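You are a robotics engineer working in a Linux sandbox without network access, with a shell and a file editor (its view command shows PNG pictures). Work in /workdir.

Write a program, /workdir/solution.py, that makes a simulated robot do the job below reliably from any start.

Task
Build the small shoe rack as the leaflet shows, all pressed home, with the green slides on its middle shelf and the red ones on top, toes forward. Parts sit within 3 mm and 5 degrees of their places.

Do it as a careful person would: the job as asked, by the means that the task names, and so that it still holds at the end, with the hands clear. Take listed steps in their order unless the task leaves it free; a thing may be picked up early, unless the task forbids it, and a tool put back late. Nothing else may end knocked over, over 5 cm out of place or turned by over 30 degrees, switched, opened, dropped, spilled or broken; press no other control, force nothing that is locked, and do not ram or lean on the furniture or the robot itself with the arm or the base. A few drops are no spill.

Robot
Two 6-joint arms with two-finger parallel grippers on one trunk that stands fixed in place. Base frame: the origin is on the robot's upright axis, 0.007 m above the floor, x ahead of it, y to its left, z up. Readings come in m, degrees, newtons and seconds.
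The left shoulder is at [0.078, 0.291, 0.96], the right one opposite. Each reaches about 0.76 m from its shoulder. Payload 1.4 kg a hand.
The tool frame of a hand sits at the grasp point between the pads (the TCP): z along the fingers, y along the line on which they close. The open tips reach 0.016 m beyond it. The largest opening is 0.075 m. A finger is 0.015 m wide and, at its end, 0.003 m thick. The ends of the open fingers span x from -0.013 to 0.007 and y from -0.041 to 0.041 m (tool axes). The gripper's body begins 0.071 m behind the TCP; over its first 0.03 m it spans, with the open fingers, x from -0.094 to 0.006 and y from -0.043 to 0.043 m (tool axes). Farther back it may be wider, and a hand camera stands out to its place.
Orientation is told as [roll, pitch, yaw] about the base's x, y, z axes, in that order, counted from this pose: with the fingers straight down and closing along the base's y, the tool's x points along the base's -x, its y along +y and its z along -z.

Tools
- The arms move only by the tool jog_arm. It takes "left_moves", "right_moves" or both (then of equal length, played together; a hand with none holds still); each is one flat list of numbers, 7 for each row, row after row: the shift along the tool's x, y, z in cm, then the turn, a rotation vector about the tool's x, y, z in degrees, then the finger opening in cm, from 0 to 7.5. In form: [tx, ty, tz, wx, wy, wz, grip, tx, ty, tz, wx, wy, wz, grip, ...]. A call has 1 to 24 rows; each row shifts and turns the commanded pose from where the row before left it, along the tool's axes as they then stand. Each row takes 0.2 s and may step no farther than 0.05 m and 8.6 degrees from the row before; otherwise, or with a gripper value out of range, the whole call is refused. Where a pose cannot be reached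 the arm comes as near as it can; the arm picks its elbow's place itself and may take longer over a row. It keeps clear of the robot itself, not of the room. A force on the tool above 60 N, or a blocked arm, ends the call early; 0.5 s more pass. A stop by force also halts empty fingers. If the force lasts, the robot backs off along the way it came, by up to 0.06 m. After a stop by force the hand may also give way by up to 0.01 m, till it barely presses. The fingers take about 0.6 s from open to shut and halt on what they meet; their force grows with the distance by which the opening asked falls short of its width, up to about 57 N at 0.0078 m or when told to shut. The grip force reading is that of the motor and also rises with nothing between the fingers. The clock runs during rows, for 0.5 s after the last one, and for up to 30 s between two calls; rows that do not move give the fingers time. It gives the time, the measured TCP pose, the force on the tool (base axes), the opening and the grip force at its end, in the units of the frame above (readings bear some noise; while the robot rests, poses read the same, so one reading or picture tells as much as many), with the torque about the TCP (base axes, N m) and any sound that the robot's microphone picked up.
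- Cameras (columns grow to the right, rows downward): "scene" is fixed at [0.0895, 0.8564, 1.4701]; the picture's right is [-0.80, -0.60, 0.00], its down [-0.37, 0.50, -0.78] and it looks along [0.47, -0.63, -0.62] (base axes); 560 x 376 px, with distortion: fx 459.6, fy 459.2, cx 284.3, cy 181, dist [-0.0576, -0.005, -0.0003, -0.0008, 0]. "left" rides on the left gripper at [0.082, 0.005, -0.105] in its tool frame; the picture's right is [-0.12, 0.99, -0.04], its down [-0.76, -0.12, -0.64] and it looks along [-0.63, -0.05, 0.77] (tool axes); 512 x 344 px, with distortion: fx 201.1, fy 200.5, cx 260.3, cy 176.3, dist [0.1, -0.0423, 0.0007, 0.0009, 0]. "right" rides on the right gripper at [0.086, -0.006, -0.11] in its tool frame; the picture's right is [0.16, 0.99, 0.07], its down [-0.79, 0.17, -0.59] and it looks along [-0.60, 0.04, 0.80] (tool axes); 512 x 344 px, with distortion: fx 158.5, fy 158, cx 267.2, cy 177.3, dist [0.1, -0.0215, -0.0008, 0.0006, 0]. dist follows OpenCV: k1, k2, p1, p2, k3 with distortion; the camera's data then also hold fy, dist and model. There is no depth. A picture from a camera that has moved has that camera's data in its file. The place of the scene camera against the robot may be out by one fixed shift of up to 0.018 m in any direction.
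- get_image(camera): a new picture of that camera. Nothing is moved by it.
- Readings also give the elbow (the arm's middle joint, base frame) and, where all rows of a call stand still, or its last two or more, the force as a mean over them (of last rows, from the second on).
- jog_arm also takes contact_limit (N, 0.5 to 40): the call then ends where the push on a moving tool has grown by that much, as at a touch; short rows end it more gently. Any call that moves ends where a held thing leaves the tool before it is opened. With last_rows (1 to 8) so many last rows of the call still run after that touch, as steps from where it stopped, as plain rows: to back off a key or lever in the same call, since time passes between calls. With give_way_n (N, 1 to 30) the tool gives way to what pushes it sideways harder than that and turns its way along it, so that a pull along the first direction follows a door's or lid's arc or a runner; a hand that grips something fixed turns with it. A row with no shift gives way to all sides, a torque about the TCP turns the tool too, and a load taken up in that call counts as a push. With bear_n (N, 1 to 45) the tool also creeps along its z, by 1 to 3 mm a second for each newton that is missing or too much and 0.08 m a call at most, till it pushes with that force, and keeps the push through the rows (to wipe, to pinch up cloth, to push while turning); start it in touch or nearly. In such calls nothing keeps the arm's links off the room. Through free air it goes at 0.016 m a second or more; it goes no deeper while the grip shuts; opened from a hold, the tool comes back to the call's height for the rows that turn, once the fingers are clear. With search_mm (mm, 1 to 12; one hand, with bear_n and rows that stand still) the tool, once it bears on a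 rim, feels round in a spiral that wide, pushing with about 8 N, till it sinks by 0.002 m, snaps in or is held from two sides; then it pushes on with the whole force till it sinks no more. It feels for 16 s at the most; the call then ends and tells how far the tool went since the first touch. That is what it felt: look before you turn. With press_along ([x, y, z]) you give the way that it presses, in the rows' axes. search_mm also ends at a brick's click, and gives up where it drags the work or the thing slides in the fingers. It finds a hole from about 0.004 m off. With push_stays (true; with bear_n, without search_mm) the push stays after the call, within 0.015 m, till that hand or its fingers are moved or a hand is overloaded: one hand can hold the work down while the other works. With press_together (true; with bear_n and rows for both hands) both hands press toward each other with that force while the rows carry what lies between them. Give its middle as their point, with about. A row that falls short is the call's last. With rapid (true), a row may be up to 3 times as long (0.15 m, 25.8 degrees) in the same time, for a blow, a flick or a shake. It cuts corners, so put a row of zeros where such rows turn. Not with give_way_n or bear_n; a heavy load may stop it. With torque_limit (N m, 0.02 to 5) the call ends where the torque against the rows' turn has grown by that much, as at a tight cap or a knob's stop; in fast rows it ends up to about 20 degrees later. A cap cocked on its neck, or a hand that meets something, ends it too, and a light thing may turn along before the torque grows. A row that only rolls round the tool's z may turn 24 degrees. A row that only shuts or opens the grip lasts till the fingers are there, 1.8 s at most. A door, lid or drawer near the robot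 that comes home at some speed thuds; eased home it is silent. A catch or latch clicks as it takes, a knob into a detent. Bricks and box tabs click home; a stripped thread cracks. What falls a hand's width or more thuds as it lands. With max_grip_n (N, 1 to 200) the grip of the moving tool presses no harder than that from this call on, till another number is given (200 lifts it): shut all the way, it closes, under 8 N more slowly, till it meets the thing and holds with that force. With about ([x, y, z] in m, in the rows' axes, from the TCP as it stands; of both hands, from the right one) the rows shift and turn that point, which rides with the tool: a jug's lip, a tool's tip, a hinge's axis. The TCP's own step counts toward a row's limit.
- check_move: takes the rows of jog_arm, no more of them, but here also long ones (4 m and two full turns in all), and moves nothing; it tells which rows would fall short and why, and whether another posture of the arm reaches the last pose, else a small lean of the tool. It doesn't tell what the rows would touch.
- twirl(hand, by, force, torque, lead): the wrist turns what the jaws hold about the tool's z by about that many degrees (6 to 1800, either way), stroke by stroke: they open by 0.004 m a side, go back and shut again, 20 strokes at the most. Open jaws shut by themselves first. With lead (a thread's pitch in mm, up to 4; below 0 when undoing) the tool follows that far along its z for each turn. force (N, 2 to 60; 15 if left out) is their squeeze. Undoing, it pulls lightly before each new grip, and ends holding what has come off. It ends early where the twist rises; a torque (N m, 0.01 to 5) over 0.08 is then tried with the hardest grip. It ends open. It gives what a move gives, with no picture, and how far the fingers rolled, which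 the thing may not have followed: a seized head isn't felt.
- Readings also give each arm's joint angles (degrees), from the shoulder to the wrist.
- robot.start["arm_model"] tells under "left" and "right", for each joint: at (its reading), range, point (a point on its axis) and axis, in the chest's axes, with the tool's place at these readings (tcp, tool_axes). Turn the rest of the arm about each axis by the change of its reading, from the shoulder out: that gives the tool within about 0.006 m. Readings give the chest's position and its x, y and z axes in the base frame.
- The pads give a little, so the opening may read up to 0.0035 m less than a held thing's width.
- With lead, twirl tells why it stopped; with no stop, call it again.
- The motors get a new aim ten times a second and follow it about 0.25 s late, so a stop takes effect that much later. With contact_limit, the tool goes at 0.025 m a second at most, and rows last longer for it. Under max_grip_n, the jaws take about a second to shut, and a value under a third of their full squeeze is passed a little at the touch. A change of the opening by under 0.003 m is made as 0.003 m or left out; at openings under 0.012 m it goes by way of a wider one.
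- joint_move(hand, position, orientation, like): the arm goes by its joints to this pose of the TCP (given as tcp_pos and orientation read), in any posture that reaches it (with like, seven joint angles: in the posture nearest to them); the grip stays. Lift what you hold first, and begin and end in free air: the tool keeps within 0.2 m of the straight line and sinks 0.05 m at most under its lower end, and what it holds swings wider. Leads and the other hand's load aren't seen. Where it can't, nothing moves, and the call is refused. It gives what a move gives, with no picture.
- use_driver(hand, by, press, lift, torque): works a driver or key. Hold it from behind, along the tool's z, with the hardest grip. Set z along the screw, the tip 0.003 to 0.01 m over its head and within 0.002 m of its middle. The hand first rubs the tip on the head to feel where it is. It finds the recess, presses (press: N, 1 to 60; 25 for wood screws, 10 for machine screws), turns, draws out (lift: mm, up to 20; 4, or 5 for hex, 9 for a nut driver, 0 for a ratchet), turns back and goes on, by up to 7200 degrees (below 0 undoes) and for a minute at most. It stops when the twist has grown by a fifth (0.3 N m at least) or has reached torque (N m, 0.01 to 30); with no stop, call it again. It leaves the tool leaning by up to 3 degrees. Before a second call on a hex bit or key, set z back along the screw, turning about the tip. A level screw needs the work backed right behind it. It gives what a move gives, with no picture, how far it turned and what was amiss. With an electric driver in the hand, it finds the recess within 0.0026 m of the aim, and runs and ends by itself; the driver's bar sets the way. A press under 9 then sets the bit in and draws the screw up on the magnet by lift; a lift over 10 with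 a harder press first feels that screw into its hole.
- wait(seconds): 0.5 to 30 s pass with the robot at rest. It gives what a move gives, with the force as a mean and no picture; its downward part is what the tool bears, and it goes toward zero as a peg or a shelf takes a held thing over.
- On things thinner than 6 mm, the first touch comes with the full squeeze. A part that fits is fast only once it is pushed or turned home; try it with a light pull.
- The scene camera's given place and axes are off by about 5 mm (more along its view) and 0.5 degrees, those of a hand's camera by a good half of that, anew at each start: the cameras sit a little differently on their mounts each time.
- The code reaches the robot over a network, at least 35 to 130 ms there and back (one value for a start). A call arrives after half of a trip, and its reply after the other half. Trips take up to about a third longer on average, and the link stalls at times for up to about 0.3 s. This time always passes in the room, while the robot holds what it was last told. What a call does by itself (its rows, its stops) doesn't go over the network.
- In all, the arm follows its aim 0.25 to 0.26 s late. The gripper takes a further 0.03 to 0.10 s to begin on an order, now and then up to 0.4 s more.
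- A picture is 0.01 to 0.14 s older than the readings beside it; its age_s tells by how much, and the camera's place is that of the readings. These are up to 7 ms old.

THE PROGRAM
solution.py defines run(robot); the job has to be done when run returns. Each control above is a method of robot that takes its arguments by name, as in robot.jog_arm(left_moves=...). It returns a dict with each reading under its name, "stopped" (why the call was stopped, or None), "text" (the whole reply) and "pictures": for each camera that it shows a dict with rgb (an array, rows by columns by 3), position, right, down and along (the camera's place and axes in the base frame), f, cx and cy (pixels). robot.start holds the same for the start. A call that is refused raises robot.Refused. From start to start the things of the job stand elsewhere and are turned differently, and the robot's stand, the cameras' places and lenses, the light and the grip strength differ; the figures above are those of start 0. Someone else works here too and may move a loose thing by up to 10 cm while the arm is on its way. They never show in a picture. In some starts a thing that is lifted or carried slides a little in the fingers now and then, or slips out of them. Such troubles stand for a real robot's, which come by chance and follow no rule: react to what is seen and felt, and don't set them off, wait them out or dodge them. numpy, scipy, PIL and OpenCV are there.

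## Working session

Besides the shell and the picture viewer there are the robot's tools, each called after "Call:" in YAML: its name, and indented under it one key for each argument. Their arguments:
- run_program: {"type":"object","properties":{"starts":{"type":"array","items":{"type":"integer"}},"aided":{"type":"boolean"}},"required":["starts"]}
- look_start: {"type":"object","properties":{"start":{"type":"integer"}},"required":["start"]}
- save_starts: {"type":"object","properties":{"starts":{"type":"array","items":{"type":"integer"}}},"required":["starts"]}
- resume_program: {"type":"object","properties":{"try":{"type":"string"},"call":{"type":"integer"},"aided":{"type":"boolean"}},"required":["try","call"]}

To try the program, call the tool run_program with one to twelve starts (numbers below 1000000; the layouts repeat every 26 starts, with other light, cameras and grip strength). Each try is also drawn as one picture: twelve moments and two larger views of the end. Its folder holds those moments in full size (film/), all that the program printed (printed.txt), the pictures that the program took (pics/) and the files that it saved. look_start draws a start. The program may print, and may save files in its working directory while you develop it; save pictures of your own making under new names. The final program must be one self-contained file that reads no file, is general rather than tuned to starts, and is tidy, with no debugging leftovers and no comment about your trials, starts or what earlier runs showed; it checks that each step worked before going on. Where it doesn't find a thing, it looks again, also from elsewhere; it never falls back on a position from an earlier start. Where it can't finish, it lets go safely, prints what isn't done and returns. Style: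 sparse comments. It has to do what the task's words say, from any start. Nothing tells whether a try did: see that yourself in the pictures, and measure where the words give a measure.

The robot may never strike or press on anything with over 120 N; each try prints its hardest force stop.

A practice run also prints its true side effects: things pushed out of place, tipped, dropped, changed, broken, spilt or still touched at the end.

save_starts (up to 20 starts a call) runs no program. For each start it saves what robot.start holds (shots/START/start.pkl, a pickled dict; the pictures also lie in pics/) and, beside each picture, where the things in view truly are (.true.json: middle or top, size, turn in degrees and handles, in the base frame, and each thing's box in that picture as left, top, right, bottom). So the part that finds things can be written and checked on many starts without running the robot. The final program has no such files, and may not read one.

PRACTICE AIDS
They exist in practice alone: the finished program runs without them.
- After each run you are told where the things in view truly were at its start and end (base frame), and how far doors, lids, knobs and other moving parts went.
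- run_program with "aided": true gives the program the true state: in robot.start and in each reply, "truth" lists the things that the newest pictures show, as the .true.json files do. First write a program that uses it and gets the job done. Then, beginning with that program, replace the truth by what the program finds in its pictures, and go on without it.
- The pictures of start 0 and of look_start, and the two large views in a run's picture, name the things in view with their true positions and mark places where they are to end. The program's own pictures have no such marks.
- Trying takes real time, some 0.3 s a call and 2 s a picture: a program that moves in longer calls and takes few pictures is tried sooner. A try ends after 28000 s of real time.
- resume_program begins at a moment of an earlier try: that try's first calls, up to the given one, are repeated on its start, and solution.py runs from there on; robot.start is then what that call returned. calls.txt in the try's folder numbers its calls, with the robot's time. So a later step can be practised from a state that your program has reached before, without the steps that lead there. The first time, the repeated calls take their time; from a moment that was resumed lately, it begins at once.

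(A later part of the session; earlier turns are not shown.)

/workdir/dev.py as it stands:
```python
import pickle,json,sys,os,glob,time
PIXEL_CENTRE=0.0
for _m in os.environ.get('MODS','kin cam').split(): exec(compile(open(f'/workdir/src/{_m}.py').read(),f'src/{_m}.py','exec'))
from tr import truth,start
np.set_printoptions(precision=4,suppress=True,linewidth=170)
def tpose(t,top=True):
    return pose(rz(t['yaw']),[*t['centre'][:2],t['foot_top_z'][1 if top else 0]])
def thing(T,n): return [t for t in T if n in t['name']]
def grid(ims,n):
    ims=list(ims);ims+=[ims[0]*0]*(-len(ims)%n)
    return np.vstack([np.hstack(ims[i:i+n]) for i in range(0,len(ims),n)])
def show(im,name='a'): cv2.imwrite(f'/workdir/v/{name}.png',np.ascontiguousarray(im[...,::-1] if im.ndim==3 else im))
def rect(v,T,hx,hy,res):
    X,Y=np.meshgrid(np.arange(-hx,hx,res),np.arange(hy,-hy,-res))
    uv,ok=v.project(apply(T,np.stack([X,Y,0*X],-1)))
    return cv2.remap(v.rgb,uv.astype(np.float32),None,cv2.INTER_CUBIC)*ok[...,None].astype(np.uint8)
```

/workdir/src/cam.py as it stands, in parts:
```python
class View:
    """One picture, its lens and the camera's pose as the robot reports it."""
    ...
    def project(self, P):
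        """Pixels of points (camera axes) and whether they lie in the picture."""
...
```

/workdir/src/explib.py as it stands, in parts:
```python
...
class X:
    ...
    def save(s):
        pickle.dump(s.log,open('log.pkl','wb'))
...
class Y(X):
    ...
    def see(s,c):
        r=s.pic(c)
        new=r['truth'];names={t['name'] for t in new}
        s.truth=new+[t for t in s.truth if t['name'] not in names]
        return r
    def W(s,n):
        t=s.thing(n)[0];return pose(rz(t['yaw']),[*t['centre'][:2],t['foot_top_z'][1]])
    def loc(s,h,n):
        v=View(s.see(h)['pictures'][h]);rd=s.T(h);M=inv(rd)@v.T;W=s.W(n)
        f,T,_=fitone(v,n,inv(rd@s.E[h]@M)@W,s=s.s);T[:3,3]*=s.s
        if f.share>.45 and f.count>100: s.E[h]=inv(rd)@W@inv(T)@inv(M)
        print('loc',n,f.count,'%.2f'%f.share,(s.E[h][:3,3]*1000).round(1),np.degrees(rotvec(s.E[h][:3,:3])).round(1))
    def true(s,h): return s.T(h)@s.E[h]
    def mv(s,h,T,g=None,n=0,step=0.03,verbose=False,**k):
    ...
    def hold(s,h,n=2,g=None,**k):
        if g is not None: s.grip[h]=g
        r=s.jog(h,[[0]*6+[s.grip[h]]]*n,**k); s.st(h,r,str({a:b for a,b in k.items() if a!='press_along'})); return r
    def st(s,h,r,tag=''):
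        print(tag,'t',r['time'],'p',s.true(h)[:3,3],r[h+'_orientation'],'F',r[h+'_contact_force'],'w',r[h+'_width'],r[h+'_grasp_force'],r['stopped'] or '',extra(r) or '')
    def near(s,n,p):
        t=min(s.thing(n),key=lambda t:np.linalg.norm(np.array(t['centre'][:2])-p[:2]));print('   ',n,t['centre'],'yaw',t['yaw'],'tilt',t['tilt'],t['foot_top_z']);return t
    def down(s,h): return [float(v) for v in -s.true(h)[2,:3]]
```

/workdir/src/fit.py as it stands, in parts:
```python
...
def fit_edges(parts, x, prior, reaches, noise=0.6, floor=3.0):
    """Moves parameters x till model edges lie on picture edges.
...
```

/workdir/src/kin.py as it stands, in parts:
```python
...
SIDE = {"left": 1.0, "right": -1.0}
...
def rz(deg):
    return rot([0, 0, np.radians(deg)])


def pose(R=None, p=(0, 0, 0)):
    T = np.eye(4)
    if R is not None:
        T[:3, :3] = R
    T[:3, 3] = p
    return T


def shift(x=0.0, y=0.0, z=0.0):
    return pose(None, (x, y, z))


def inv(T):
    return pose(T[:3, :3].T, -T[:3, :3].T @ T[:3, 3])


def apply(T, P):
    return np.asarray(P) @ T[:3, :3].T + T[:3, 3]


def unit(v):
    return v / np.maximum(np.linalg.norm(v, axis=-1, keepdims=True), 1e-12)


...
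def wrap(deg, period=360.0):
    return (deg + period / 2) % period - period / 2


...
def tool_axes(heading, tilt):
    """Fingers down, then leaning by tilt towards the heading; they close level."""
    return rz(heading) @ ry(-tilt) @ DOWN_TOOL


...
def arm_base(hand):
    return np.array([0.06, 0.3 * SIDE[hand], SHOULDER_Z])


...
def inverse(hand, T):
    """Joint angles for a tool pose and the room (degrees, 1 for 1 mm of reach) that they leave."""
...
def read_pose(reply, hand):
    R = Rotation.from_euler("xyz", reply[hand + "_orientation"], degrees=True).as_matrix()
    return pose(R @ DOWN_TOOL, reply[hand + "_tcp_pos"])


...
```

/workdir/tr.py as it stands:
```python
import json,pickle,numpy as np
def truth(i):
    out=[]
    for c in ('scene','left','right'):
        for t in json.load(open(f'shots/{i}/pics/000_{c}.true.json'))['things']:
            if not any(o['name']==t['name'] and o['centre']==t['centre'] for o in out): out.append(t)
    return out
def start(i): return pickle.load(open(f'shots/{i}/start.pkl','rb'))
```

Call:
run_program:
  starts: [0,3]
  aided: true

```text
start 0: the program ran to its end; ended at 44 s after 32 calls; force stops 0; side effects: none; picture: runs/006_start0/film.png
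truly, at the start (base frame, m): small blue shelf middle [0.548, 0.076, 0.759], turned -88.0 degrees; small green slide middle [0.398, 0.409, 0.769], turned 28.0 degrees; small green slide middle [0.543, 0.46, 0.769], turned -178.0 degrees; small red slide middle [0.446, -0.338, 0.769], turned 9.0 degrees; small red slide middle [0.615, -0.324, 0.769], turned 12.0 degrees; small cream shelf middle [0.532, -0.166, 0.759], turned 0.0 degrees; small pink shelf middle [0.466, 0.303, 0.759], turned -165.0 degrees; short tube middle [0.405, -0.053, 0.811], turned 18.0 degrees; short tube middle [0.359, -0.055, 0.811], turned 171.0 degrees; short tube middle [0.402, 0.014, 0.811], turned 82.0 degrees; short tube middle [0.356, 0.012, 0.811], turned -16.0 degrees; short tube middle [0.399, 0.081, 0.811], turned -179.0 degrees; short tube middle [0.353, 0.079, 0.811], turned 3.0 degrees; short tube middle [0.396, 0.148, 0.811], turned -175.0 degrees; short tube middle [0.35, 0.146, 0.811], turned -59.0 degrees; tube block middle [0.378, 0.047, 0.757], turned 93.0 degrees
truly, at the end (base frame, m): small blue shelf middle [0.548, 0.076, 0.759], turned -88.0 degrees; small green slide middle [0.398, 0.409, 0.769], turned 28.0 degrees; small green slide middle [0.543, 0.46, 0.769], turned -178.0 degrees; small red slide middle [0.446, -0.338, 0.769], turned 9.0 degrees; small red slide middle [0.615, -0.324, 0.769], turned 12.0 degrees; small cream shelf middle [0.532, -0.166, 0.759], turned 0.0 degrees; small pink shelf middle [0.466, 0.303, 0.759], turned -165.0 degrees; short tube middle [0.405, -0.053, 0.811], turned 18.0 degrees; short tube middle [0.359, -0.055, 0.811], turned 171.0 degrees; short tube middle [0.402, 0.014, 0.811], turned 82.0 degrees; short tube middle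 [0.356, 0.012, 0.811], turned -16.0 degrees; short tube middle [0.399, 0.081, 0.811], turned -179.0 degrees; short tube middle [0.353, 0.079, 0.811], turned 3.0 degrees; short tube middle [0.396, 0.148, 0.811], turned -175.0 degrees; short tube middle [0.35, 0.146, 0.811], turned -59.0 degrees; tube block middle [0.378, 0.047, 0.757], turned 93.0 degrees
big      3.2 [-7.7 -1.2 -1.8] [-0.16 -0.93  1.42  0.52  0.66 -0.72]
zero     0.8 [-5.1 -1.  -0.5] [-0.1  -0.87  1.28  0.    0.39 -0.58]
zero     0.8 [-5.1 -1.  -0.5] [-0.1  -0.87  1.28  0.    0.39 -0.58]
zero     0.8 [-5.1 -1.  -0.5] [-0.1  -0.87  1.28  0.    0.39 -0.58]
zero     0.8 [-5.1 -1.  -0.5] [-0.1  -0.87  1.28  0.    0.39 -0.58]
big      2.0 [5.6 0.5 1.5] [ 0.11  0.47 -0.66 -0.62  0.26 -0.47]
wait     1.6 [4.  0.  0.9] [-0.01  0.49 -0.65 -0.26  0.29 -0.47]
wait     1.6 [4.  0.  0.9] [-0.01  0.49 -0.65 -0.26  0.29 -0.47]
zero5    1.5 [4.  0.  0.9] [-0.01  0.49 -0.65 -0.26  0.29 -0.47]
zero5    1.6 [4.  0.  0.9] [-0.01  0.49 -0.65 -0.26  0.29 -0.47]
big+5    3.0 [-2.7 -3.9  0.1] [-0.25 -0.25  0.12  0.72 -0.51  0.28]
zero     0.8 [-2.7 -3.9  0.1] [-0.25 -0.25  0.12  0.72 -0.51  0.28]
big+slow 3.2 [-1.8  1.5  1. ] [ 0.06  0.09 -0.47  0.96  0.42 -0.38]
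zero     0.8 [-1.6  1.4  0.7] [ 0.06  0.14 -0.45  0.89  0.38 -0.3 ]
slow     4.4 [-2.6 -3.6  1. ] [-0.3  -0.04 -0.48  1.32 -0.29  0.41]
zero     0.8 [-0.7 -3.2  1.8] [-0.27 -0.04 -0.47  0.8  -0.29  0.27]
dither   2.0 [-1.4 -2.6 -2.8] [-0.33  0.16  0.15  0.29  0.21 -0.03]
dither   2.0 [-1.8  0.1 -3.2] [-0.06  0.27  0.04  0.39  0.25  0.19]
down3    0.8 [-1.5 -0.1 -0.4] [-0.08  0.19 -0.44  0.85  0.21  0.26]
down3    0.8 [-2.  -0.2 -1.3] [-0.08  0.18 -0.25  0.78  0.21  0.26]
down3    0.8 [-2.1 -0.5 -0.8] [-0.11  0.04 -0.12  0.68  0.23  0.23]
down3    0.8 [-2.9 -0.7 -1.8] [-0.12 -0.04  0.2   0.55  0.23  0.22]
down3    0.8 [-2.  -0.8  0.2] [-0.16 -0.06 -0.15  0.71  0.25  0.2 ]
down12   1.6 [-1.8  0.1  0.9] [-0.05 -0.19 -0.04  0.53  0.19  0.29]
down12   1.6 [-2.8 -0.8  0.5] [-0.13 -0.36  0.27  0.48  0.18  0.3 ]
x1       0.8 [-2.4 -0.2 -0.1] [-0.07 -0.3   0.36  0.24  0.21  0.27]
x1       0.8 [-2.8 -0.6  0.2] [-0.1  -0.49  0.64  0.05  0.17  0.32]
x1       0.8 [-2.1  0.  -0.3] [-0.05 -0.29  0.45  0.05  0.2   0.28]
x-1      0.7 [-1.1  0.1 -0.1] [-0.06 -0.08  0.06  0.22  0.2   0.28]
x-1      0.9 [-1.1  0.3 -0.7] [-0.03  0.04 -0.02  0.28  0.19  0.3 ]
x-1      0.7 [-0.2  0.3 -0.7] [-0.05  0.24 -0.33  0.4   0.2   0.28]
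x-1      0.8 [-0.9  0.6 -2.1] [-0.01  0.4  -0.38  0.58  0.23  0.23]

start 3: the program ran to its end; ended at 43 s after 32 calls; force stops 0; side effects: none; picture: runs/006_start3/film.png
truly, at the start (base frame, m): small blue shelf middle [0.536, 0.178, 0.76], turned -82.0 degrees; small green slide middle [0.513, 0.577, 0.771], turned 5.0 degrees; small green slide middle [0.606, -0.2, 0.771], turned 1.0 degrees; small red slide middle [0.439, -0.227, 0.771], turned 1.0 degrees; small red slide middle [0.335, 0.549, 0.771], turned 5.0 degrees; small cream shelf middle [0.384, 0.426, 0.755], turned 7.0 degrees; small pink shelf middle [0.517, -0.077, 0.76], turned 7.0 degrees; short tube middle [0.41, 0.044, 0.819], turned 139.0 degrees; short tube middle [0.358, 0.042, 0.819], turned 84.0 degrees; short tube middle [0.407, 0.119, 0.819], turned 147.0 degrees; short tube middle [0.356, 0.118, 0.819], turned -152.0 degrees; short tube middle [0.405, 0.195, 0.819], turned 158.0 degrees; short tube middle [0.353, 0.193, 0.819], turned -136.0 degrees; short tube middle [0.402, 0.27, 0.819], turned -106.0 degrees; short tube middle [0.351, 0.268, 0.819], turned -6.0 degrees; tube block middle [0.38, 0.156, 0.758], turned 92.0 degrees
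truly, at the end (base frame, m): small blue shelf middle [0.536, 0.178, 0.76], turned -82.0 degrees; small green slide middle [0.513, 0.577, 0.771], turned 5.0 degrees; small green slide middle [0.606, -0.2, 0.771], turned 1.0 degrees; small red slide middle [0.439, -0.227, 0.771], turned 1.0 degrees; small red slide middle [0.335, 0.549, 0.771], turned 5.0 degrees; small cream shelf middle [0.384, 0.426, 0.755], turned 7.0 degrees; small pink shelf middle [0.517, -0.077, 0.76], turned 7.0 degrees; short tube middle [0.41, 0.044, 0.819], turned 139.0 degrees; short tube middle [0.358, 0.042, 0.819], turned 84.0 degrees; short tube middle [0.407, 0.119, 0.819], turned 147.0 degrees; short tube middle [0.356, 0.118, 0.819], turned -152.0 degrees; short tube middle [0.405, 0.195, 0.819], turned 158.0 degrees; short tube middle [0.353, 0.193, 0.819], turned -136.0 degrees; short tube middle [0.402, 0.27, 0.819], turned -106.0 degrees; short tube middle [0.351, 0.268, 0.819], turned -6.0 degrees; tube block middle [0.38, 0.156, 0.758], turned 92.0 degrees
big      2.6 [-4.5 -1.9 -1. ] [ 0.06  0.06 -0.37  1.61 -0.81  0.87]
zero     0.8 [-1.1 -1.   0.4] [ 0.05  0.05 -0.33  0.67 -0.58  0.53]
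zero     0.7 [-1.1 -1.   0.4] [ 0.05  0.05 -0.33  0.67 -0.58  0.53]
zero     0.8 [-1.1 -1.   0.4] [ 0.05  0.05 -0.33  0.67 -0.58  0.53]
zero     0.8 [-1.1 -1.   0.4] [ 0.05  0.05 -0.33  0.67 -0.58  0.53]
big      2.0 [ 4.7  1.6 -1. ] [ 0.26  0.53 -0.24 -0.81  0.26 -0.41]
wait     1.5 [ 3.1  1.5 -1.7] [ 0.21  0.46 -0.07 -0.6   0.25 -0.36]
wait     1.6 [ 3.1  1.5 -1.7] [ 0.21  0.46 -0.07 -0.6   0.25 -0.36]
zero5    1.6 [ 3.1  1.5 -1.7] [ 0.21  0.46 -0.07 -0.6   0.25 -0.36]
zero5    1.5 [ 3.1  1.5 -1.7] [ 0.21  0.46 -0.07 -0.6   0.25 -0.36]
big+5    3.0 [-1.9 -0.5 -1. ] [ 0.07 -0.28  0.57 -0.1  -0.37  0.38]
zero     0.8 [-1.9 -0.5 -1. ] [ 0.07 -0.28  0.57 -0.1  -0.37  0.38]
big+slow 3.2 [-1.9  0.6 -1.4] [-0.05  0.28 -0.19  0.68  0.38 -0.48]
zero     0.7 [-1.5  0.6 -1.4] [-0.04  0.28 -0.16  0.56  0.37 -0.47]
slow     4.4 [-2.6 -1.6  0.3] [-0.12 -0.14 -0.09  0.83 -0.19  0.56]
zero     0.8 [-2.5 -1.5  0.4] [-0.08 -0.11 -0.16  0.87 -0.26  0.5 ]
dither   2.0 [-1.4  0.4 -1.9] [ 0.01  0.17 -0.03  0.36  0.12  0.25]
dither   2.0 [-1.7  0.4 -2.6] [-0.02  0.11  0.22  0.17  0.24  0.22]
down3    0.8 [-2.3  0.3 -3.3] [-0.02  0.07  0.4   0.13  0.23  0.22]
down3    0.8 [-2.3  0.7 -1.8] [ 0.03 -0.03  0.26  0.28  0.21  0.27]
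down3    0.8 [-3.   0.6 -2. ] [ 0.03 -0.1   0.37  0.33  0.2   0.27]
down3    0.8 [-0.9  0.6  0.5] [-0.01 -0.02 -0.16  0.38  0.23  0.23]
down3    0.7 [-2.3  0.6 -0.6] [ 0.01 -0.15  0.2   0.35  0.22  0.26]
down12   1.6 [-2.5  0.6  1.5] [ 0.02 -0.43  0.24  0.39  0.22  0.26]
down12   1.6 [-1.5  0.4  1.2] [-0.03 -0.29  0.14  0.26  0.24  0.22]
x1       0.8 [-2.5  0.8  0. ] [ 0.04 -0.45  0.65 -0.11  0.2   0.28]
x1       0.7 [-2.   0.4  0.1] [-0.02 -0.43  0.65 -0.22  0.24  0.23]
x1       0.8 [-1.3  0.4 -0.2] [-0.03 -0.34  0.63 -0.38  0.25  0.22]
x-1      0.8 [-0.3  0.1  0.1] [-0.08 -0.14  0.24 -0.2   0.22  0.27]
x-1      0.8 [-1.4  1.  -1.6] [0.05 0.04 0.19 0.08 0.2  0.28]
x-1      0.7 [-1.4  0.3 -3.1] [-0.04  0.25  0.13  0.12  0.25  0.21]
x-1      0.8 [-1.4  1.2 -3.6] [ 0.06  0.38 -0.01  0.22  0.24  0.21]
```

```bash
cd /workdir; cat > reach.py <<'E'
from dev import *
for i in range(26):
    T=truth(i);b=thing(T,'blue')[0];s=b['size'][0]/.3;z0=b['foot_top_z'][0]
    odd=[(t['name'][6:10],t['tilt'],round((t['foot_top_z'][0]-z0)*1000)) for t in T if t['tilt'] or abs(t['foot_top_z'][0]-z0)>.0015 and 'short' not in t['name']]
    B=pose(rz(wrap(b['yaw']+90,180)),[*b['centre'][:2],z0])  # x forward
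    tubes=np.array([t['centre'] for t in thing(T,'short')]);tl=apply(inv(B),tubes)
    g=-tl[:,0].max()-.018*s-.075*s
    out=f'{i:2d} x{b["centre"][0]:.2f} gap {g:.3f} '
    for n,zt in (('cream',.163),('pink',.296)):
        c=thing(T,n)[0];h='left' if c['centre'][1]>b['centre'][1] else 'right';sd=SIDE[h]
        res=None
        for pull in np.arange(0,.25,.01):
            best=max((inverse(h,B@pose(tool_axes(-90*sd,t),(-.066*s-pull,sd*col*s,zt*s+.02)))[1],t,col) for t in range(0,51,5) for col in (0,.05))
            if best[0]>10: res=(round(float(pull),2),best[1:]);break
        out+=f'{n} {h[0]} {res} '
    for zt in (.163,.296):
        o=[]
        for y in (.056,-.056):
            o.append('/'.join(str(next((t for t in range(0,91,2) if inverse(h,B@pose(tool_axes(0,t),(-.015,y*s,zt*s+.035)))[1]>8),'-')) for h in SIDE))
        out+=' '+' '.join(o)
    print(out,odd or '')
print(np.round(apply(inv(tpose(thing(T,'block')[0])),tubes)/s,4)[:,:2].T)
E
python3 reach.py
```

```text
 0 x0.55 gap 0.058 cream r (0.0, (50, 0.05)) pink l (0.0, (50, 0))  18/58 30/36 36/72 48/54 
 1 x0.57 gap 0.014 cream l (0.07, (30, 0)) pink r (0.0, (50, 0.05))  32/78 34/40 48/88 50/62 
 2 x0.57 gap 0.041 cream l (0.0, (50, 0.05)) pink r (0.04, (50, 0))  36/46 54/28 56/66 72/48 [('pink', 2, -11)]
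 3 x0.54 gap 0.020 cream l (0.0, (50, 0)) pink r (0.1, (50, 0.05))  12/82 20/52 34/- 44/70 [('crea', 2, -12)]
 4 x0.60 gap 0.039 cream r (0.0, (50, 0.05)) pink l (0.09, (50, 0))  34/62 48/42 52/78 64/60 
 5 x0.53 gap 0.048 cream l (0.0, (50, 0)) pink r (0.0, (50, 0))  32/34 48/14 50/54 66/36 [('crea', 2, -12)]
 6 x0.43 gap 0.021 cream l (0.0, (45, 0)) pink r (0.0, (50, 0))  6/32 14/8 28/60 36/36 [('crea', 2, -11)]
 7 x0.55 gap 0.041 cream l (0.0, (50, 0)) pink r None  44/26 82/22 66/42 -/38 
 8 x0.49 gap 0.035 cream r (0.0, (45, 0)) pink l (0.15, (50, 0))  18/48 26/14 36/70 44/44 
 9 x0.48 gap 0.024 cream r (0.0, (45, 0)) pink l (0.09, (50, 0))  12/48 22/14 34/72 42/44 
10 x0.47 gap 0.036 cream l (0.0, (45, 0)) pink r (0.0, (50, 0.05))  6/50 16/26 30/68 40/48 
11 x0.47 gap 0.036 cream l (0.0, (45, 0)) pink r (0.0, (50, 0))  12/32 28/12 34/54 50/34 
12 x0.51 gap 0.021 cream l (0.0, (50, 0)) pink r None  28/24 66/16 56/44 82/38 [('pink', 2, -11)]
13 x0.53 gap 0.053 cream l (0.0, (50, 0)) pink r (0.0, (50, 0.05))  26/52 36/24 46/72 54/48 
14 x0.54 gap 0.032 cream r (0.0, (50, 0)) pink l (0.1, (50, 0.05))  58/20 -/14 76/42 -/36 
15 x0.54 gap 0.070 cream r (0.0, (50, 0.05)) pink l (0.05, (50, 0))  12/78 18/48 28/90 36/64 
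16 x0.50 gap 0.056 cream l (0.0, (50, 0)) pink r (0.0, (50, 0))  22/34 36/14 40/54 54/34 
17 x0.44 gap 0.029 cream l (0.0, (45, 0)) pink r (0.0, (50, 0.05))  0/80 4/40 24/- 28/64 
18 x0.49 gap 0.046 cream l (0.0, (50, 0)) pink r (0.0, (50, 0.05))  12/54 22/24 34/74 44/50 
19 x0.50 gap 0.021 cream l (0.0, (50, 0.05)) pink r (0.0, (50, 0))  36/18 54/6 54/42 70/28 
20 x0.58 gap 0.048 cream r (0.0, (50, 0)) pink l (0.12, (50, 0.05))  64/28 -/22 80/46 -/40 
21 x0.43 gap 0.039 cream l (0.0, (40, 0)) pink r (0.01, (50, 0.05))  0/46 8/26 26/64 38/46 
22 x0.46 gap 0.021 cream l (0.0, (45, 0)) pink r (0.02, (50, 0.05))  0/62 6/38 24/78 30/56 
23 x0.54 gap 0.030 cream l (0.0, (50, 0)) pink r (0.01, (50, 0.05))  20/68 30/38 40/84 50/60 
24 x0.47 gap 0.043 cream l (0.0, (50, 0)) pink r (0.0, (50, 0.05))  6/70 12/34 28/86 34/60 
25 x0.52 gap 0.026 cream r (0.0, (50, 0.05)) pink l None  14/88 16/48 34/- 36/70 
[[-0.1052 -0.1047 -0.0346 -0.0351  0.0351  0.0356  0.1047  0.1052]
 [-0.0234  0.0244 -0.0237  0.024  -0.024   0.0237 -0.0244  0.0234]]
```

```bash
cd /workdir; cat > reach.py <<'E'
from dev import *
for i in range(26):
    T=truth(i);b=thing(T,'blue')[0];s=b['size'][0]/.3;z0=b['foot_top_z'][0]
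    B=pose(rz(wrap(b['yaw']+90,180)),[*b['centre'][:2],z0])  # x forward
    out=f'{i:2d} x{b["centre"][0]:.2f} '
    c=thing(T,'pink')[0];h0='left' if c['centre'][1]>b['centre'][1] else 'right'
    for h in sorted(SIDE,key=lambda h:h!=h0):
        sd=SIDE[h];out+=' | '+h[0]
        for t in (35,45,55,65):
            out+=' %4d'%max(inverse(h,B@pose(tool_axes(-90*sd,t),(-.066*s,sd*col*s,.296*s+.02)))[1] for col in (0,.03,.06))
    sd=SIDE[h0]
    for t in (45,52):
        need=next((a for a in range(0,60,2) if max(inverse(h0,B@pose(rz(sd*a))@pose(tool_axes(-90*sd,t),(-.066*s,sd*col*s,.296*s+.02)))[1] for col in (0,.05))>10),None)
        out+=f' turn{t} {need}'
    print(out)
E
python3 reach.py
```

```text
 0 x0.55  | l   -9    6   19   26 | r  -40  -16    8   32 turn45 4 turn52 0
 1 x0.57  | r  -10   24   49   52 | l  -80  -76  -74  -73 turn45 0 turn52 0
 2 x0.57  | r  -33  -14    4   29 | l  -59  -40  -19    4 turn45 12 turn52 4
 3 x0.54  | r  -96  -70  -43  -12 | l  -12    0    7   15 turn45 None turn52 None
 4 x0.60  | l  -66  -52  -37  -15 | r  -65  -42  -17   11 turn45 30 turn52 18
 5 x0.53  | r    3   17   33   32 | l  -47  -28   -9   13 turn45 0 turn52 0
 6 x0.43  | r   22   36   53   48 | l    6   14   23   26 turn45 0 turn52 0
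 7 x0.55  | r  -45  -42  -40  -40 | l  -14   21   51   54 turn45 24 turn52 20
 8 x0.49  | l  -22  -18  -18   -8 | r   22   37   54   52 turn45 16 turn52 10
 9 x0.48  | l  -19   -7    0    6 | r   18   33   50   50 turn45 10 turn52 6
10 x0.47  | r  -11   10   29   37 | l    7   17   27   28 turn45 0 turn52 0
11 x0.47  | r    8   23   38   35 | l    4   18   31   31 turn45 0 turn52 0
12 x0.51  | r  -23  -22  -23  -14 | l    2   26   44   51 turn45 18 turn52 12
13 x0.53  | r    0   20   39   42 | l  -47  -37  -21   -8 turn45 0 turn52 0
14 x0.54  | l  -93  -63  -30    4 | r  -25  -25  -16  -14 turn45 None turn52 None
15 x0.54  | l   -7   -1    3    6 | r  -54  -24    7   38 turn45 8 turn52 4
16 x0.50  | r   11   25   41   36 | l  -14   -4   16   27 turn45 0 turn52 0
17 x0.44  | r  -16   18   46   53 | l   -2   -1   -1   -5 turn45 0 turn52 0
18 x0.49  | r   -1   20   38   43 | l   -9    2   11   21 turn45 0 turn52 0
19 x0.50  | r   13   25   37   32 | l  -58  -39  -19    3 turn45 0 turn52 0
20 x0.58  | l -108  -77  -45  -11 | r  -43  -34  -26  -27 turn45 None turn52 None
21 x0.43  | r  -18   -1   20   32 | l   18   29   40   34 turn45 6 turn52 0
22 x0.46  | r  -38  -11   17   36 | l   10   17   23   25 turn45 16 turn52 2
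23 x0.54  | r  -33   -3   28   40 | l  -30  -18  -16   -3 turn45 14 turn52 0
24 x0.47  | r   -7   24   44   51 | l   -8   -4   -1   -1 turn45 0 turn52 0
25 x0.52  | l  -29  -31  -35  -42 | r  -22   14   48   55 turn45 22 turn52 18
```

```bash
cd /workdir; python3 - <<'E'
from dev import *
S=set()
for f in glob.glob('runs/*/log.pkl'):
    for e in pickle.load(open(f,'rb')):
        for t in e['truth']:
            if 'small' not in t['name'] and 'tube' not in t['name']: S.add(str(t))
print(S)
E
cat > e5.py <<'E'
def run(robot):
    x=Y(robot);s=x.s
    B=x.W('blue');tubes=[np.array(t['centre']) for t in x.thing('short tube')]
    x.mv('right',pose(tool_axes(0,15),(.35,-.35,.97)))
    for k,(h,c,tl) in enumerate([('left',(-1,1),33),('right',(1,1),40),('left',(-1,-1),15),('right',(1,-1),20)]):
        hole=apply(B,(c[0]*.1376*s,c[1]*.0625*s,0))
        tubes.sort(key=lambda t:-SIDE[h]*t[1]+t[0]);t=tubes.pop(0)
        bear=lambda p:np.degrees(np.arctan2(*(p-arm_base(h))[1::-1]))
        top=t+[0,0,.0635*s]
        G=pose(tool_axes(bear(t)*.6,tl),top-[0,0,.016])@shift(0.002,0,0)
        x.mv(h,shift(z=.06)@G,4.0,n=1);x.loc(h,'blue')
        x.mv(h,G,n=3)
        x.hold(h,1,0)
        x.mv(h,shift(z=.04)@G,step=.01);x.mv(h,shift(z=.14)@G)
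        P=pose(tool_axes(bear(hole),tl),hole+[0,0,.127*s-.016+.004])
        x.mv(h,pose(tool_axes(bear(hole),tl),[hole[0]-.04,hole[1],G[2,3]+.13]));x.mv(h,P,n=2);x.loc(h,'blue')
        u=x.near('short',hole)
        P=shift(hole[0]-u['centre'][0],hole[1]-u['centre'][1],hole[2]+.003-u['foot_top_z'][0])@pose(P[:3,:3],x.true(h)[:3,3])
        x.mv(h,P,n=2)
        x.hold(h,3,bear_n=(3,5,8,8)[k],search_mm=5,press_along=x.down(h));x.see(h);x.near('short',hole)
        x.cmd[h]=x.T(h);Q=x.true(h)
        for d in ((2,4,6,8,10,6,2,-2,-6,-8,-10,-6,-2,2,6,10,3) if k==2 else (4,8,12,4)):
            x.st(h,x.mv(h,shift(z=-d/1000)@Q),'down %d'%d)
        x.hold(h,1,4.0)
        x.mv(h,shift(-.04,0,.08)@x.true(h));x.see(h);x.near('short',hole);print('hole',hole)
        x.mv(h,pose(tool_axes(0,20),(.38,.3*SIDE[h],.97)))
    h='right';C=x.W('cream')
    G=C@pose(tool_axes(0,42),(-0.002,.066*s,0.0))
    x.mv(h,shift(-.03,0,.10)@G,2.6,n=1);x.loc(h,'cream')
    x.mv(h,shift(0,0,.035)@G,n=3);x.loc(h,'cream')
    x.mv(h,shift(0,0,.02)@G,n=3);x.see(h)
    x.st(h,x.mv(h,G,step=.005),'in');x.see(h);x.see('scene')
    x.hold(h,1,0);x.see(h);x.near('cream',C[:3,3])
    x.st(h,x.mv(h,shift(0,0,.06)@G,step=.01),'lift');x.see(h);x.near('cream',C[:3,3])
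    x.mv(h,shift(-.05,0,.2)@G)
    P=B@pose(tool_axes(180,42),(0.002,-.066*s,.133*s+.022))
    x.mv(h,shift(z=.04)@P);x.mv(h,P,n=3);x.see(h);x.near('cream',C[:3,3]);x.see('scene')
    x.mv('left',pose(tool_axes(-45,18),(.45,.24,.99)),n=1);x.loc('left','blue')
    x.save()
E
cat src/kin.py src/explib.py src/cam.py src/fit.py src/geofit.py e5.py > solution.py
```

```text
{"{'name': 'rack board', 'centre': [0.494, 0.061, 0.739], 'size': [0.842, 0.328, 0.011], 'yaw': -84.0, 'tilt': 0, 'foot_top_z': [0.733, 0.744]}", "{'name': 'rack leaflet', 'centre': [0.761, 0.433, 0.862], 'size': [0.409, 0.188, 0.258], 'yaw': -88.0, 'tilt': 0, 'foot_top_z': [0.733, 0.992]}", "{'name': 'rack board', 'centre': [0.495, 0.061, 0.739], 'size': [0.842, 0.328, 0.011], 'yaw': -84.0, 'tilt': 0, 'foot_top_z': [0.733, 0.744]}"}
```

Call:
run_program:
  starts: [0]
  aided: true

```text
start 0: the program ran to its end; ended at 217 s after 157 calls; force stops 0; side effects: kr middle is still touched; picture: runs/007_start0/film.png
truly, at the start (base frame, m): small blue shelf middle [0.548, 0.076, 0.759], turned -88.0 degrees; small green slide middle [0.398, 0.409, 0.769], turned 28.0 degrees; small green slide middle [0.543, 0.46, 0.769], turned -178.0 degrees; small red slide middle [0.446, -0.338, 0.769], turned 9.0 degrees; small red slide middle [0.615, -0.324, 0.769], turned 12.0 degrees; small cream shelf middle [0.532, -0.166, 0.759], turned 0.0 degrees; small pink shelf middle [0.466, 0.303, 0.759], turned -165.0 degrees; short tube middle [0.405, -0.053, 0.811], turned 18.0 degrees; short tube middle [0.359, -0.055, 0.811], turned 171.0 degrees; short tube middle [0.402, 0.014, 0.811], turned 82.0 degrees; short tube middle [0.356, 0.012, 0.811], turned -16.0 degrees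; short tube middle [0.399, 0.081, 0.811], turned -179.0 degrees; short tube middle [0.353, 0.079, 0.811], turned 3.0 degrees; short tube middle [0.396, 0.148, 0.811], turned -175.0 degrees; short tube middle [0.35, 0.146, 0.811], turned -59.0 degrees; tube block middle [0.378, 0.047, 0.757], turned 93.0 degrees
truly, at the end (base frame, m): small blue shelf middle [0.548, 0.076, 0.759], turned -88.0 degrees; small green slide middle [0.398, 0.409, 0.769], turned 28.0 degrees; small green slide middle [0.543, 0.46, 0.769], turned -178.0 degrees; small red slide middle [0.446, -0.338, 0.769], turned 9.0 degrees; small red slide middle [0.615, -0.324, 0.769], turned 12.0 degrees; small cream shelf middle [0.549, 0.087, 0.911], turned 91.0 degrees; small pink shelf middle [0.466, 0.303, 0.759], turned -165.0 degrees; short tube middle [0.425, -0.087, 0.752], turned 105.0 degrees; short tube middle [0.619, -0.052, 0.824], turned 158.0 degrees; short tube middle [0.405, 0.013, 0.811], turned 82.0 degrees; short tube middle [0.359, 0.01, 0.811], turned -16.0 degrees; short tube middle [0.402, 0.08, 0.811], turned -179.0 degrees; short tube middle [0.356, 0.078, 0.811], turned 3.0 degrees; short tube middle [0.41, 0.19, 0.752], turned 89.0 degrees; short tube middle [0.604, 0.211, 0.823], turned -52.0 degrees; rack board middle [0.495, 0.061, 0.739], turned -84.0 degrees
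wn 10 t 140.6 p [0.4687 0.2051 0.87  ] [3.7, -15.8, -17.4] F [-3.1, 0.7, 24.8] w 0.0139 56.9  
down 3 t 141.3 p [0.4691 0.2045 0.8713] [3.7, -15.9, -17.4] F [-4.2, 1.8, 12.1] w 0.0139 57.2  
{} t 142.3 p [0.4693 0.2045 0.866 ] [3.7, -15.4, -17.5] F [-1.0, 1.0, 0.3] w 0.04 0.0  
    short [0.41, 0.19, 0.752] yaw 89.0 tilt 90 [0.742, 0.762]
hole [0.4834 0.2059 0.773 ]
settle 7.2/2.8 6.8/2.8
loc blue 497 0.85 [5.  4.1 5.1] [-1.3  0.3 -0.6]
settle 16.1/3.6 10.5/2.4 5.5/1.9 3.4/1.0
{} t 153.3 p [ 0.4032 -0.0539  0.8551] [-1.2, -20.0, 20.7] F [-1.2, -1.1, -0.1] w 0.0143 58.8  
settle 12.5/3.7 10.1/3.2 5.7/1.5
loc blue 566 0.90 [5.3 3.8 6.1] [-1.3  0.1 -0.8]
    short [0.497, -0.065, 0.838] yaw 23.0 tilt 1 [0.777, 0.899]
settle 6.8/1.5 7.0/1.6 5.2/1.7
{'bear_n': 8, 'search_mm': 5} t 180.2 p [ 0.4817 -0.0636  0.8751] [-2.6, -21.8, 29.4] F [2.5, 0.4, 9.1] w 0.0143 57.0  ['the right tool went since the first touch: [-0.0036, -0.0014, 0.0]']
    short [0.491, -0.067, 0.834] yaw 23.0 tilt 2 [0.773, 0.896]
down 4 t 181.1 p [ 0.4814 -0.0635  0.8742] [-2.7, -21.7, 29.5] F [0.4, -0.6, 12.9] w 0.0143 56.9  
down 8 t 181.9 p [ 0.4812 -0.0635  0.8732] [-2.7, -21.8, 29.5] F [-0.6, -0.3, 18.9] w 0.0143 57.5  
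down 12 t 182.7 p [ 0.4808 -0.064   0.8722] [-2.7, -21.9, 29.5] F [-3.2, -2.7, 20.7] w 0.0143 56.7  
down 4 t 183.5 p [ 0.4814 -0.0634  0.8743] [-2.7, -22.0, 29.4] F [-2.0, -2.0, 8.9] w 0.0143 57.0  
{} t 184.5 p [ 0.4726 -0.0679  0.8655] [-2.6, -19.2, 29.2] F [0.8, 1.7, -0.4] w 0.0403 0.0  
    short [0.428, -0.085, 0.774] yaw 118.0 tilt 68 [0.744, 0.804]
hole [ 0.4926 -0.0581  0.773 ]
settle 17.4/4.5 13.9/3.6
loc cream 492 0.97 [5.6 1.7 3.7] [-1.6  0.3 -0.9]
settle 22.5/4.2 18.8/3.4 7.0/1.7 3.3/0.6
loc cream 408 0.92 [6.2 2.2 3.3] [-1.6  0.6 -1.1]
settle 17.8/3.2 18.0/3.3 10.2/1.8 3.7/0.8
in t 201.2 p [ 0.5189 -0.1073  0.77  ] [-1.7, -41.2, -1.2] F [0.6, 0.1, 1.6] w 0.0264 0.1  
{} t 202.4 p [ 0.5183 -0.1075  0.7691] [-1.6, -41.1, -1.1] F [0.6, -0.2, 5.2] w 0.0121 56.4  
    cream [0.535, -0.175, 0.759] yaw 0.0 tilt 0 [0.744, 0.774]
lift t 204.2 p [ 0.5168 -0.1062  0.8214] [-2.3, -39.9, -0.7] F [0.0, 0.0, -1.7] w 0.0121 57.0  
    cream [0.532, -0.176, 0.809] yaw -1.0 tilt 2 [0.79, 0.829]
ROOM (array([ 34.6191,  61.2187,  19.2045,  71.787 ,  33.6552, -47.1066]), np.float64(0.5821116327888731))
settle 20.4/4.7 20.4/4.4 7.9/2.4 3.6/1.2
    cream [0.548, 0.087, 0.911] yaw 91.0 tilt 5 [0.882, 0.941]
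settle 4.6/2.0 5.3/2.1
loc blue 428 0.67 [ 3.5 -2.5  0.4] [ 0.5 -1.2 -4.6]
```

```bash
cd /workdir; head -n 58 runs/007_start0/printed.txt | sed 's/ w 0.01[0-9]* [0-9.]*//; s/stopped in row.*measured one \[/STOPPED [/' | cut -c1-205 | sed 's/, .stopped.*//' ; python3 - <<'E'
from dev import *
L=pickle.load(open('runs/007_start0/log.pkl','rb'))
def im(e): return e['pic']['rgb'][::-1,::-1] if e['cam']!='scene' else e['pic']['rgb'][:344,:512]
show(grid([im(L[i]) for i in (-8,-5,-4,-3,-2,-1)],3))
E
```

```text
settle 8.0/2.5 2.4/1.0
loc blue 446 0.76 [ 1.5 -0.3 -0.4] [ 0.9  0.4 -4.7]
settle 7.7/2.1 2.2/0.7 1.5/0.3 1.1/0.3
{} t 9.3 p [0.3485 0.1459 0.8544] [4.1, -33.2, -22.8] F [-1.0, 1.5, 1.6]  
settle 4.9/1.0 2.7/0.4 1.4/0.5
loc blue 263 0.91 [ 3.4 -2.  -1. ] [ 0.8 -0.2 -4.5]
    short [0.605, 0.209, 0.838] yaw -52.0 tilt 0 [0.777, 0.899]
settle 1.5/0.5 1.5/0.5 1.5/0.3
{'bear_n': 3, 'search_mm': 5} t 39.1 p [0.6029 0.2124 0.866 ] [1.7, -31.2, -14.1] F [-6.9, -0.1, 6.3]  ['the left tool went since the first touch: [0.0038, 0.0027, 0.0]']
    short [0.606, 0.212, 0.824] yaw -52.0 tilt 3 [0.762, 0.885]
down 4 t 40.0 p [0.6027 0.212  0.865 ] [1.8, -31.2, -14.2] F [-3.1, 0.2, 12.6]  
down 8 t 40.8 p [0.6029 0.2123 0.8641] [1.8, -31.4, -14.2] F [-5.6, 0.0, 17.0]  
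STOP None ['heard: snap']
down 12 t 41.6 p [0.6032 0.2133 0.8625] [2.2, -31.6, -14.3] F [-6.1, 0.0, 20.0]  ['heard: snap']
down 4 t 42.4 p [0.604  0.2132 0.8644] [2.4, -31.7, -14.5] F [-7.7, -1.0, 9.2]  
{} t 43.4 p [0.6084 0.2141 0.861 ] [3.1, -32.3, -14.6] F [-2.0, 0.7, 1.3] w 0.0403 0.1  
    short [0.604, 0.211, 0.823] yaw -52.0 tilt 0 [0.762, 0.884]
hole [0.6034 0.2101 0.773 ]
settle 9.9/1.9 5.2/0.8
loc blue 208 0.64 [3.9 1.9 5.6] [-1.6  0.4 -1.3]
settle 6.1/1.2 4.6/0.9 3.5/0.6 1.1/0.3
{} t 55.1 p [ 0.3589 -0.0549  0.8551] [-0.5, -40.5, 21.6] F [-0.2, -0.5, 0.6]  
settle 2.7/1.0 2.1/0.9 1.2/0.5
loc blue 411 0.92 [5.7 3.5 4.4] [-1.3  0.1 -1. ]
    short [0.613, -0.058, 0.84] yaw 170.0 tilt 1 [0.779, 0.901]
settle 2.7/0.6 2.7/0.6 1.8/0.4
{'bear_n': 5, 'search_mm': 5} t 84.7 p [ 0.6093 -0.0572  0.8668] [2.4, -41.4, 21.3] F [3.0, 2.5, 3.6]  ['the right tool went since the first touch: [0.0002, -0.0043, 0.0]']
    short [0.613, -0.057, 0.824] yaw 171.0 tilt 2 [0.763, 0.885]
down 4 t 85.6 p [ 0.6094 -0.057   0.8657] [2.4, -41.6, 21.4] F [-1.6, 1.1, 4.8]  
down 8 t 86.4 p [ 0.6093 -0.057   0.8649] [2.4, -41.7, 21.4] F [-1.6, 1.8, 9.8]  
down 12 t 87.3 p [ 0.6091 -0.0571  0.8636] [2.4, -41.8, 21.3] F [-2.8, -0.4, 13.8]  
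down 4 t 88.1 p [ 0.6094 -0.0567  0.8657] [2.4, -41.7, 21.4] F [-4.4, -0.2, 3.6]  
{} t 89.1 p [ 0.6081 -0.0632  0.8621] [0.3, -40.7, 22.4] F [-3.8, -2.4, -0.2] w 0.04 0.0  
    short [0.613, -0.054, 0.824] yaw 175.0 tilt 0 [0.763, 0.885]
hole [ 0.6126 -0.0539  0.773 ]
settle 12.0/1.7 11.8/1.7
loc blue 494 0.77 [ 1.7 -1.5  0.2] [ 1.1  0.1 -4.5]
settle 10.9/1.3 12.8/1.5 8.9/1.5 5.2/0.9
{} t 100.6 p [0.3965 0.1489 0.8523] [2.7, -15.1, -19.2] F [-0.5, 1.5, -0.4]  
settle 4.3/2.0 6.1/2.3 5.5/1.5
loc blue 554 0.87 [ 0.9 -2.   1.3] [ 1.2 -0.  -4.4]
    short [0.49, 0.207, 0.84] yaw -173.0 tilt 1 [0.779, 0.901]
settle 5.7/1.3 5.8/1.3 5.7/1.3
{'bear_n': 8, 'search_mm': 5} t 127.7 p [0.4817 0.2051 0.8724] [4.9, -18.0, -17.4] F [1.8, -0.8, 8.1]  ['the left tool went since the first touch: [-0.0036, -0.0022, -0.0004]']
    short [0.485, 0.207, 0.834] yaw -173.0 tilt 4 [0.772, 0.895]
down 2 t 128.6 p [0.4814 0.2048 0.8716] [4.9, -18.0, -17.5] F [0.3, 0.1, 9.4]  
down 4 t 129.4 p [0.4811 0.2051 0.8713] [4.9, -18.2, -17.4] F [0.9, 0.1, 12.0]  
down 6 t 130.2 p [0.4808 0.2048 0.8706] [4.9, -18.2, -17.5] F [-0.6, 0.7, 15.6]  
down 8 t 131.0 p [0.4807 0.2047 0.8703] [4.9, -18.2, -17.5] F [-1.2, 0.9, 17.0]  
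down 10 t 131.8 p [0.4804 0.2043 0.8698] [4.9, -18.3, -17.5] F [-2.3, 0.0, 20.4]  
down 6 t 132.6 p [0.4806 0.2046 0.8709] [4.8, -18.3, -17.5] F [-2.1, 1.5, 12.2]  
down 2 t 133.4 p [0.4808 0.2047 0.8713] [4.8, -18.3, -17.5] F [-0.6, -0.3, 9.0]  
down -2 t 134.2 p [0.4768 0.2044 0.871 ] [4.3, -17.3, -17.4] F [-1.8, 0.0, -0.1]  
down -6 t 135.0 p [0.4755 0.2043 0.8733] [4.0, -17.0, -17.4] F [-0.1, -0.8, 0.8]  
down -8 t 135.8 p [0.4727 0.2044 0.8736] [3.8, -16.3, -17.4] F [-1.1, 1.0, -0.6]  
down -10 t 136.6 p [0.4713 0.2045 0.8749] [3.8, -15.9, -17.4] F [-1.1, -0.2, -2.2]  
down -6 t 137.4 p [0.4705 0.2053 0.8743] [3.7, -15.6, -17.3] F [-0.7, -0.9, -0.1]  
down -2 t 138.2 p [0.4695 0.2055 0.8725] [3.7, -15.5, -17.3] F [1.1, -0.3, 7.0]  
```

View /workdir/v/a.png

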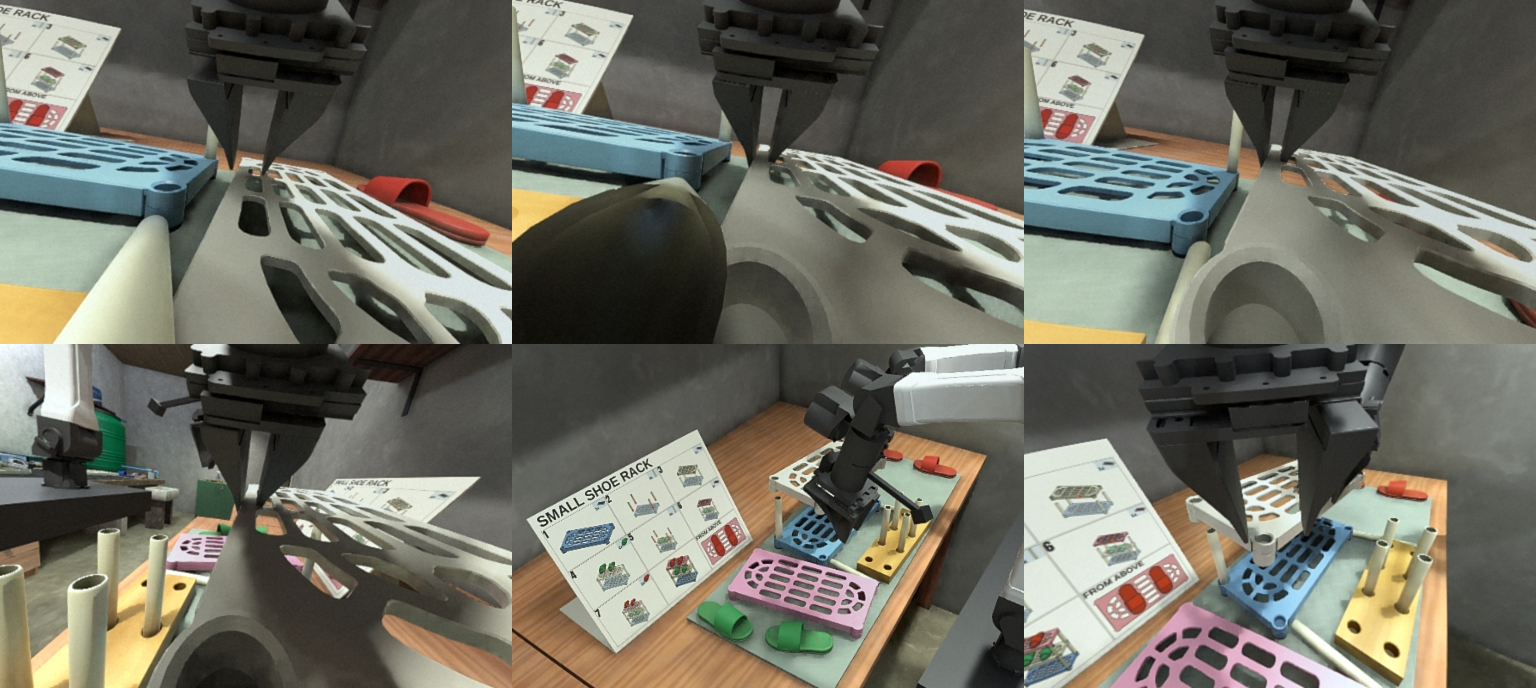

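```bash
cd /workdir; cat > fing.py <<'E'
import os;os.environ['MODS']='kin cam fit'
from dev import *
K=np.array([-.04,-.02,-.008,0,.007,.013])
g0=np.r_[-.044,-.030,-.0215,-.016,-.0115,-.008, .019,.012,.008,.006,.004,.003, .003]
def fingers(g,w):
    z=np.linspace(-.039,.0125,24);P=[];A=[];O=[]
    for s in (1,-1):
        b=lambda z:np.stack([np.interp(z,K,g[:6]),0*z+s*w,z],1);o=lambda z:np.stack([0*z+.005,s*(w+np.interp(z,K,g[6:12])),z],1)
        P+=[b(z),o(z),[[g[12],s*(w+.0013),.016]]*3];A+=[unit(b(z+1e-4)-b(z)),unit(o(z+1e-4)-o(z)),[[0,1,0]]*3];O+=[[[0,-s,0]]*24,[[0,s,0]]*24,[[.6,0,.8]]*3]
    return np.vstack(P),np.vstack(A),np.vstack(O)
D=[]
for i in range(40):
    d=start(i)
    for h in SIDE:
        v=View(d['pictures'][h]);D.append([(v,inv(v.T)@read_pose(d,h),.0375)])
L=pickle.load(open('runs/003_start0/log.pkl','rb'))+pickle.load(open('runs/005_start0/log.pkl','rb'))[:1]
for h,idx in (('right',(23,24,25,26,27)),('left',(6,2,29))):
    D.append([(View(L[i]['pic']),inv(View(L[i]['pic']).T)@read_pose(L[i]['read'],h),L[i]['read'][h+'_width']/2) for i in idx])
def part(v,M,w,f):
    def model(x):
        g,t=f(x);P,A,O=fingers(g,w);return apply(M,P+t),A@M[:3,:3].T,O@M[:3,:3].T
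    return (v,-v.soft.max(2),model,lambda x,P,uv,sc:sc>0)
g=g0.copy();ts=np.zeros((len(D),3))
for it in range(7):
    sh=[]
    for k,vs in enumerate(D):
        f=fit_edges([part(*a,lambda x:(g,x)) for a in vs],ts[k]*(it>2),lambda x:x/.003,(8,5,3,2) if it<3 else (2,));ts[k]=f.x;sh.append(f.share)
    sh=np.array(sh);m=np.median(ts[:80],0);print(it,np.percentile(sh,[0,10,50]),m*1000,ts.std(0)*1000)
    g=fit_edges([part(*a,lambda x,k=k:(x,ts[k]-m)) for k,vs in enumerate(D) for a in vs],g,lambda x:(x-g0)/.005,(5,3,2) if it<2 else (2,)).x;ts-=m
print(g*1000);print(ts[[0,1,-1,-2]]*1000,sh[-2:])
ims=[]
for k,j in ((2,0),(-2,3),(29,0),(-1,2)):
    v,M,w=D[k][j];im=cv2.resize(v.rgb,None,fx=4,fy=4,interpolation=cv2.INTER_CUBIC)
    for u in v.project(apply(M,fingers(g,w)[0]+ts[k]))[0]: cv2.circle(im,tuple(np.int32(u*4+1.5)),2,(255,0,0),-1)
    c=np.int32(v.project(M[:3,3][None])[0][0]*4);ims.append(im[c[1]-120:c[1]+300,c[0]-400:c[0]+400][::-1,::-1])
show(grid(ims,2))
E
python3 fing.py
```

```text
0 [0.4804 0.6775 0.7647] [-0.0695  0.4749  0.7052] [2.418  1.7878 3.4263]
1 [0.5745 0.8255 0.9167] [-0.006   0.4139 -0.585 ] [2.4346 1.843  3.5022]
2 [0.5863 0.8353 0.9167] [ 0.0013  0.3941 -0.2641] [2.4314 1.8411 3.5011]
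3 [0.598  0.8353 0.9216] [ 0.0123  0.3959 -0.2172] [2.4286 1.842  3.4812]
4 [0.6196 0.8245 0.9118] [ 0.0344  0.3933 -0.1845] [2.4294 1.8409 3.4931]
5 [0.6176 0.8333 0.9167] [ 0.0325  0.3868 -0.1716] [2.4269 1.8402 3.4843]
6 [0.6137 0.8343 0.9216] [ 0.0352  0.3924 -0.2257] [2.4293 1.84   3.4934]
[-43.6743 -30.4468 -23.0142 -17.7882 -11.3587  -5.9097  19.7785  11.1195   6.9443   5.7438   4.5397   3.4172   4.2895]
[[ 1.4944 -0.1338  0.7047]
 [-2.9829 -4.558  -2.605 ]
 [-0.7514 -0.3168  0.1646]
 [-1.7246 -4.1135 -5.5237]] [0.6137 0.6961]
```

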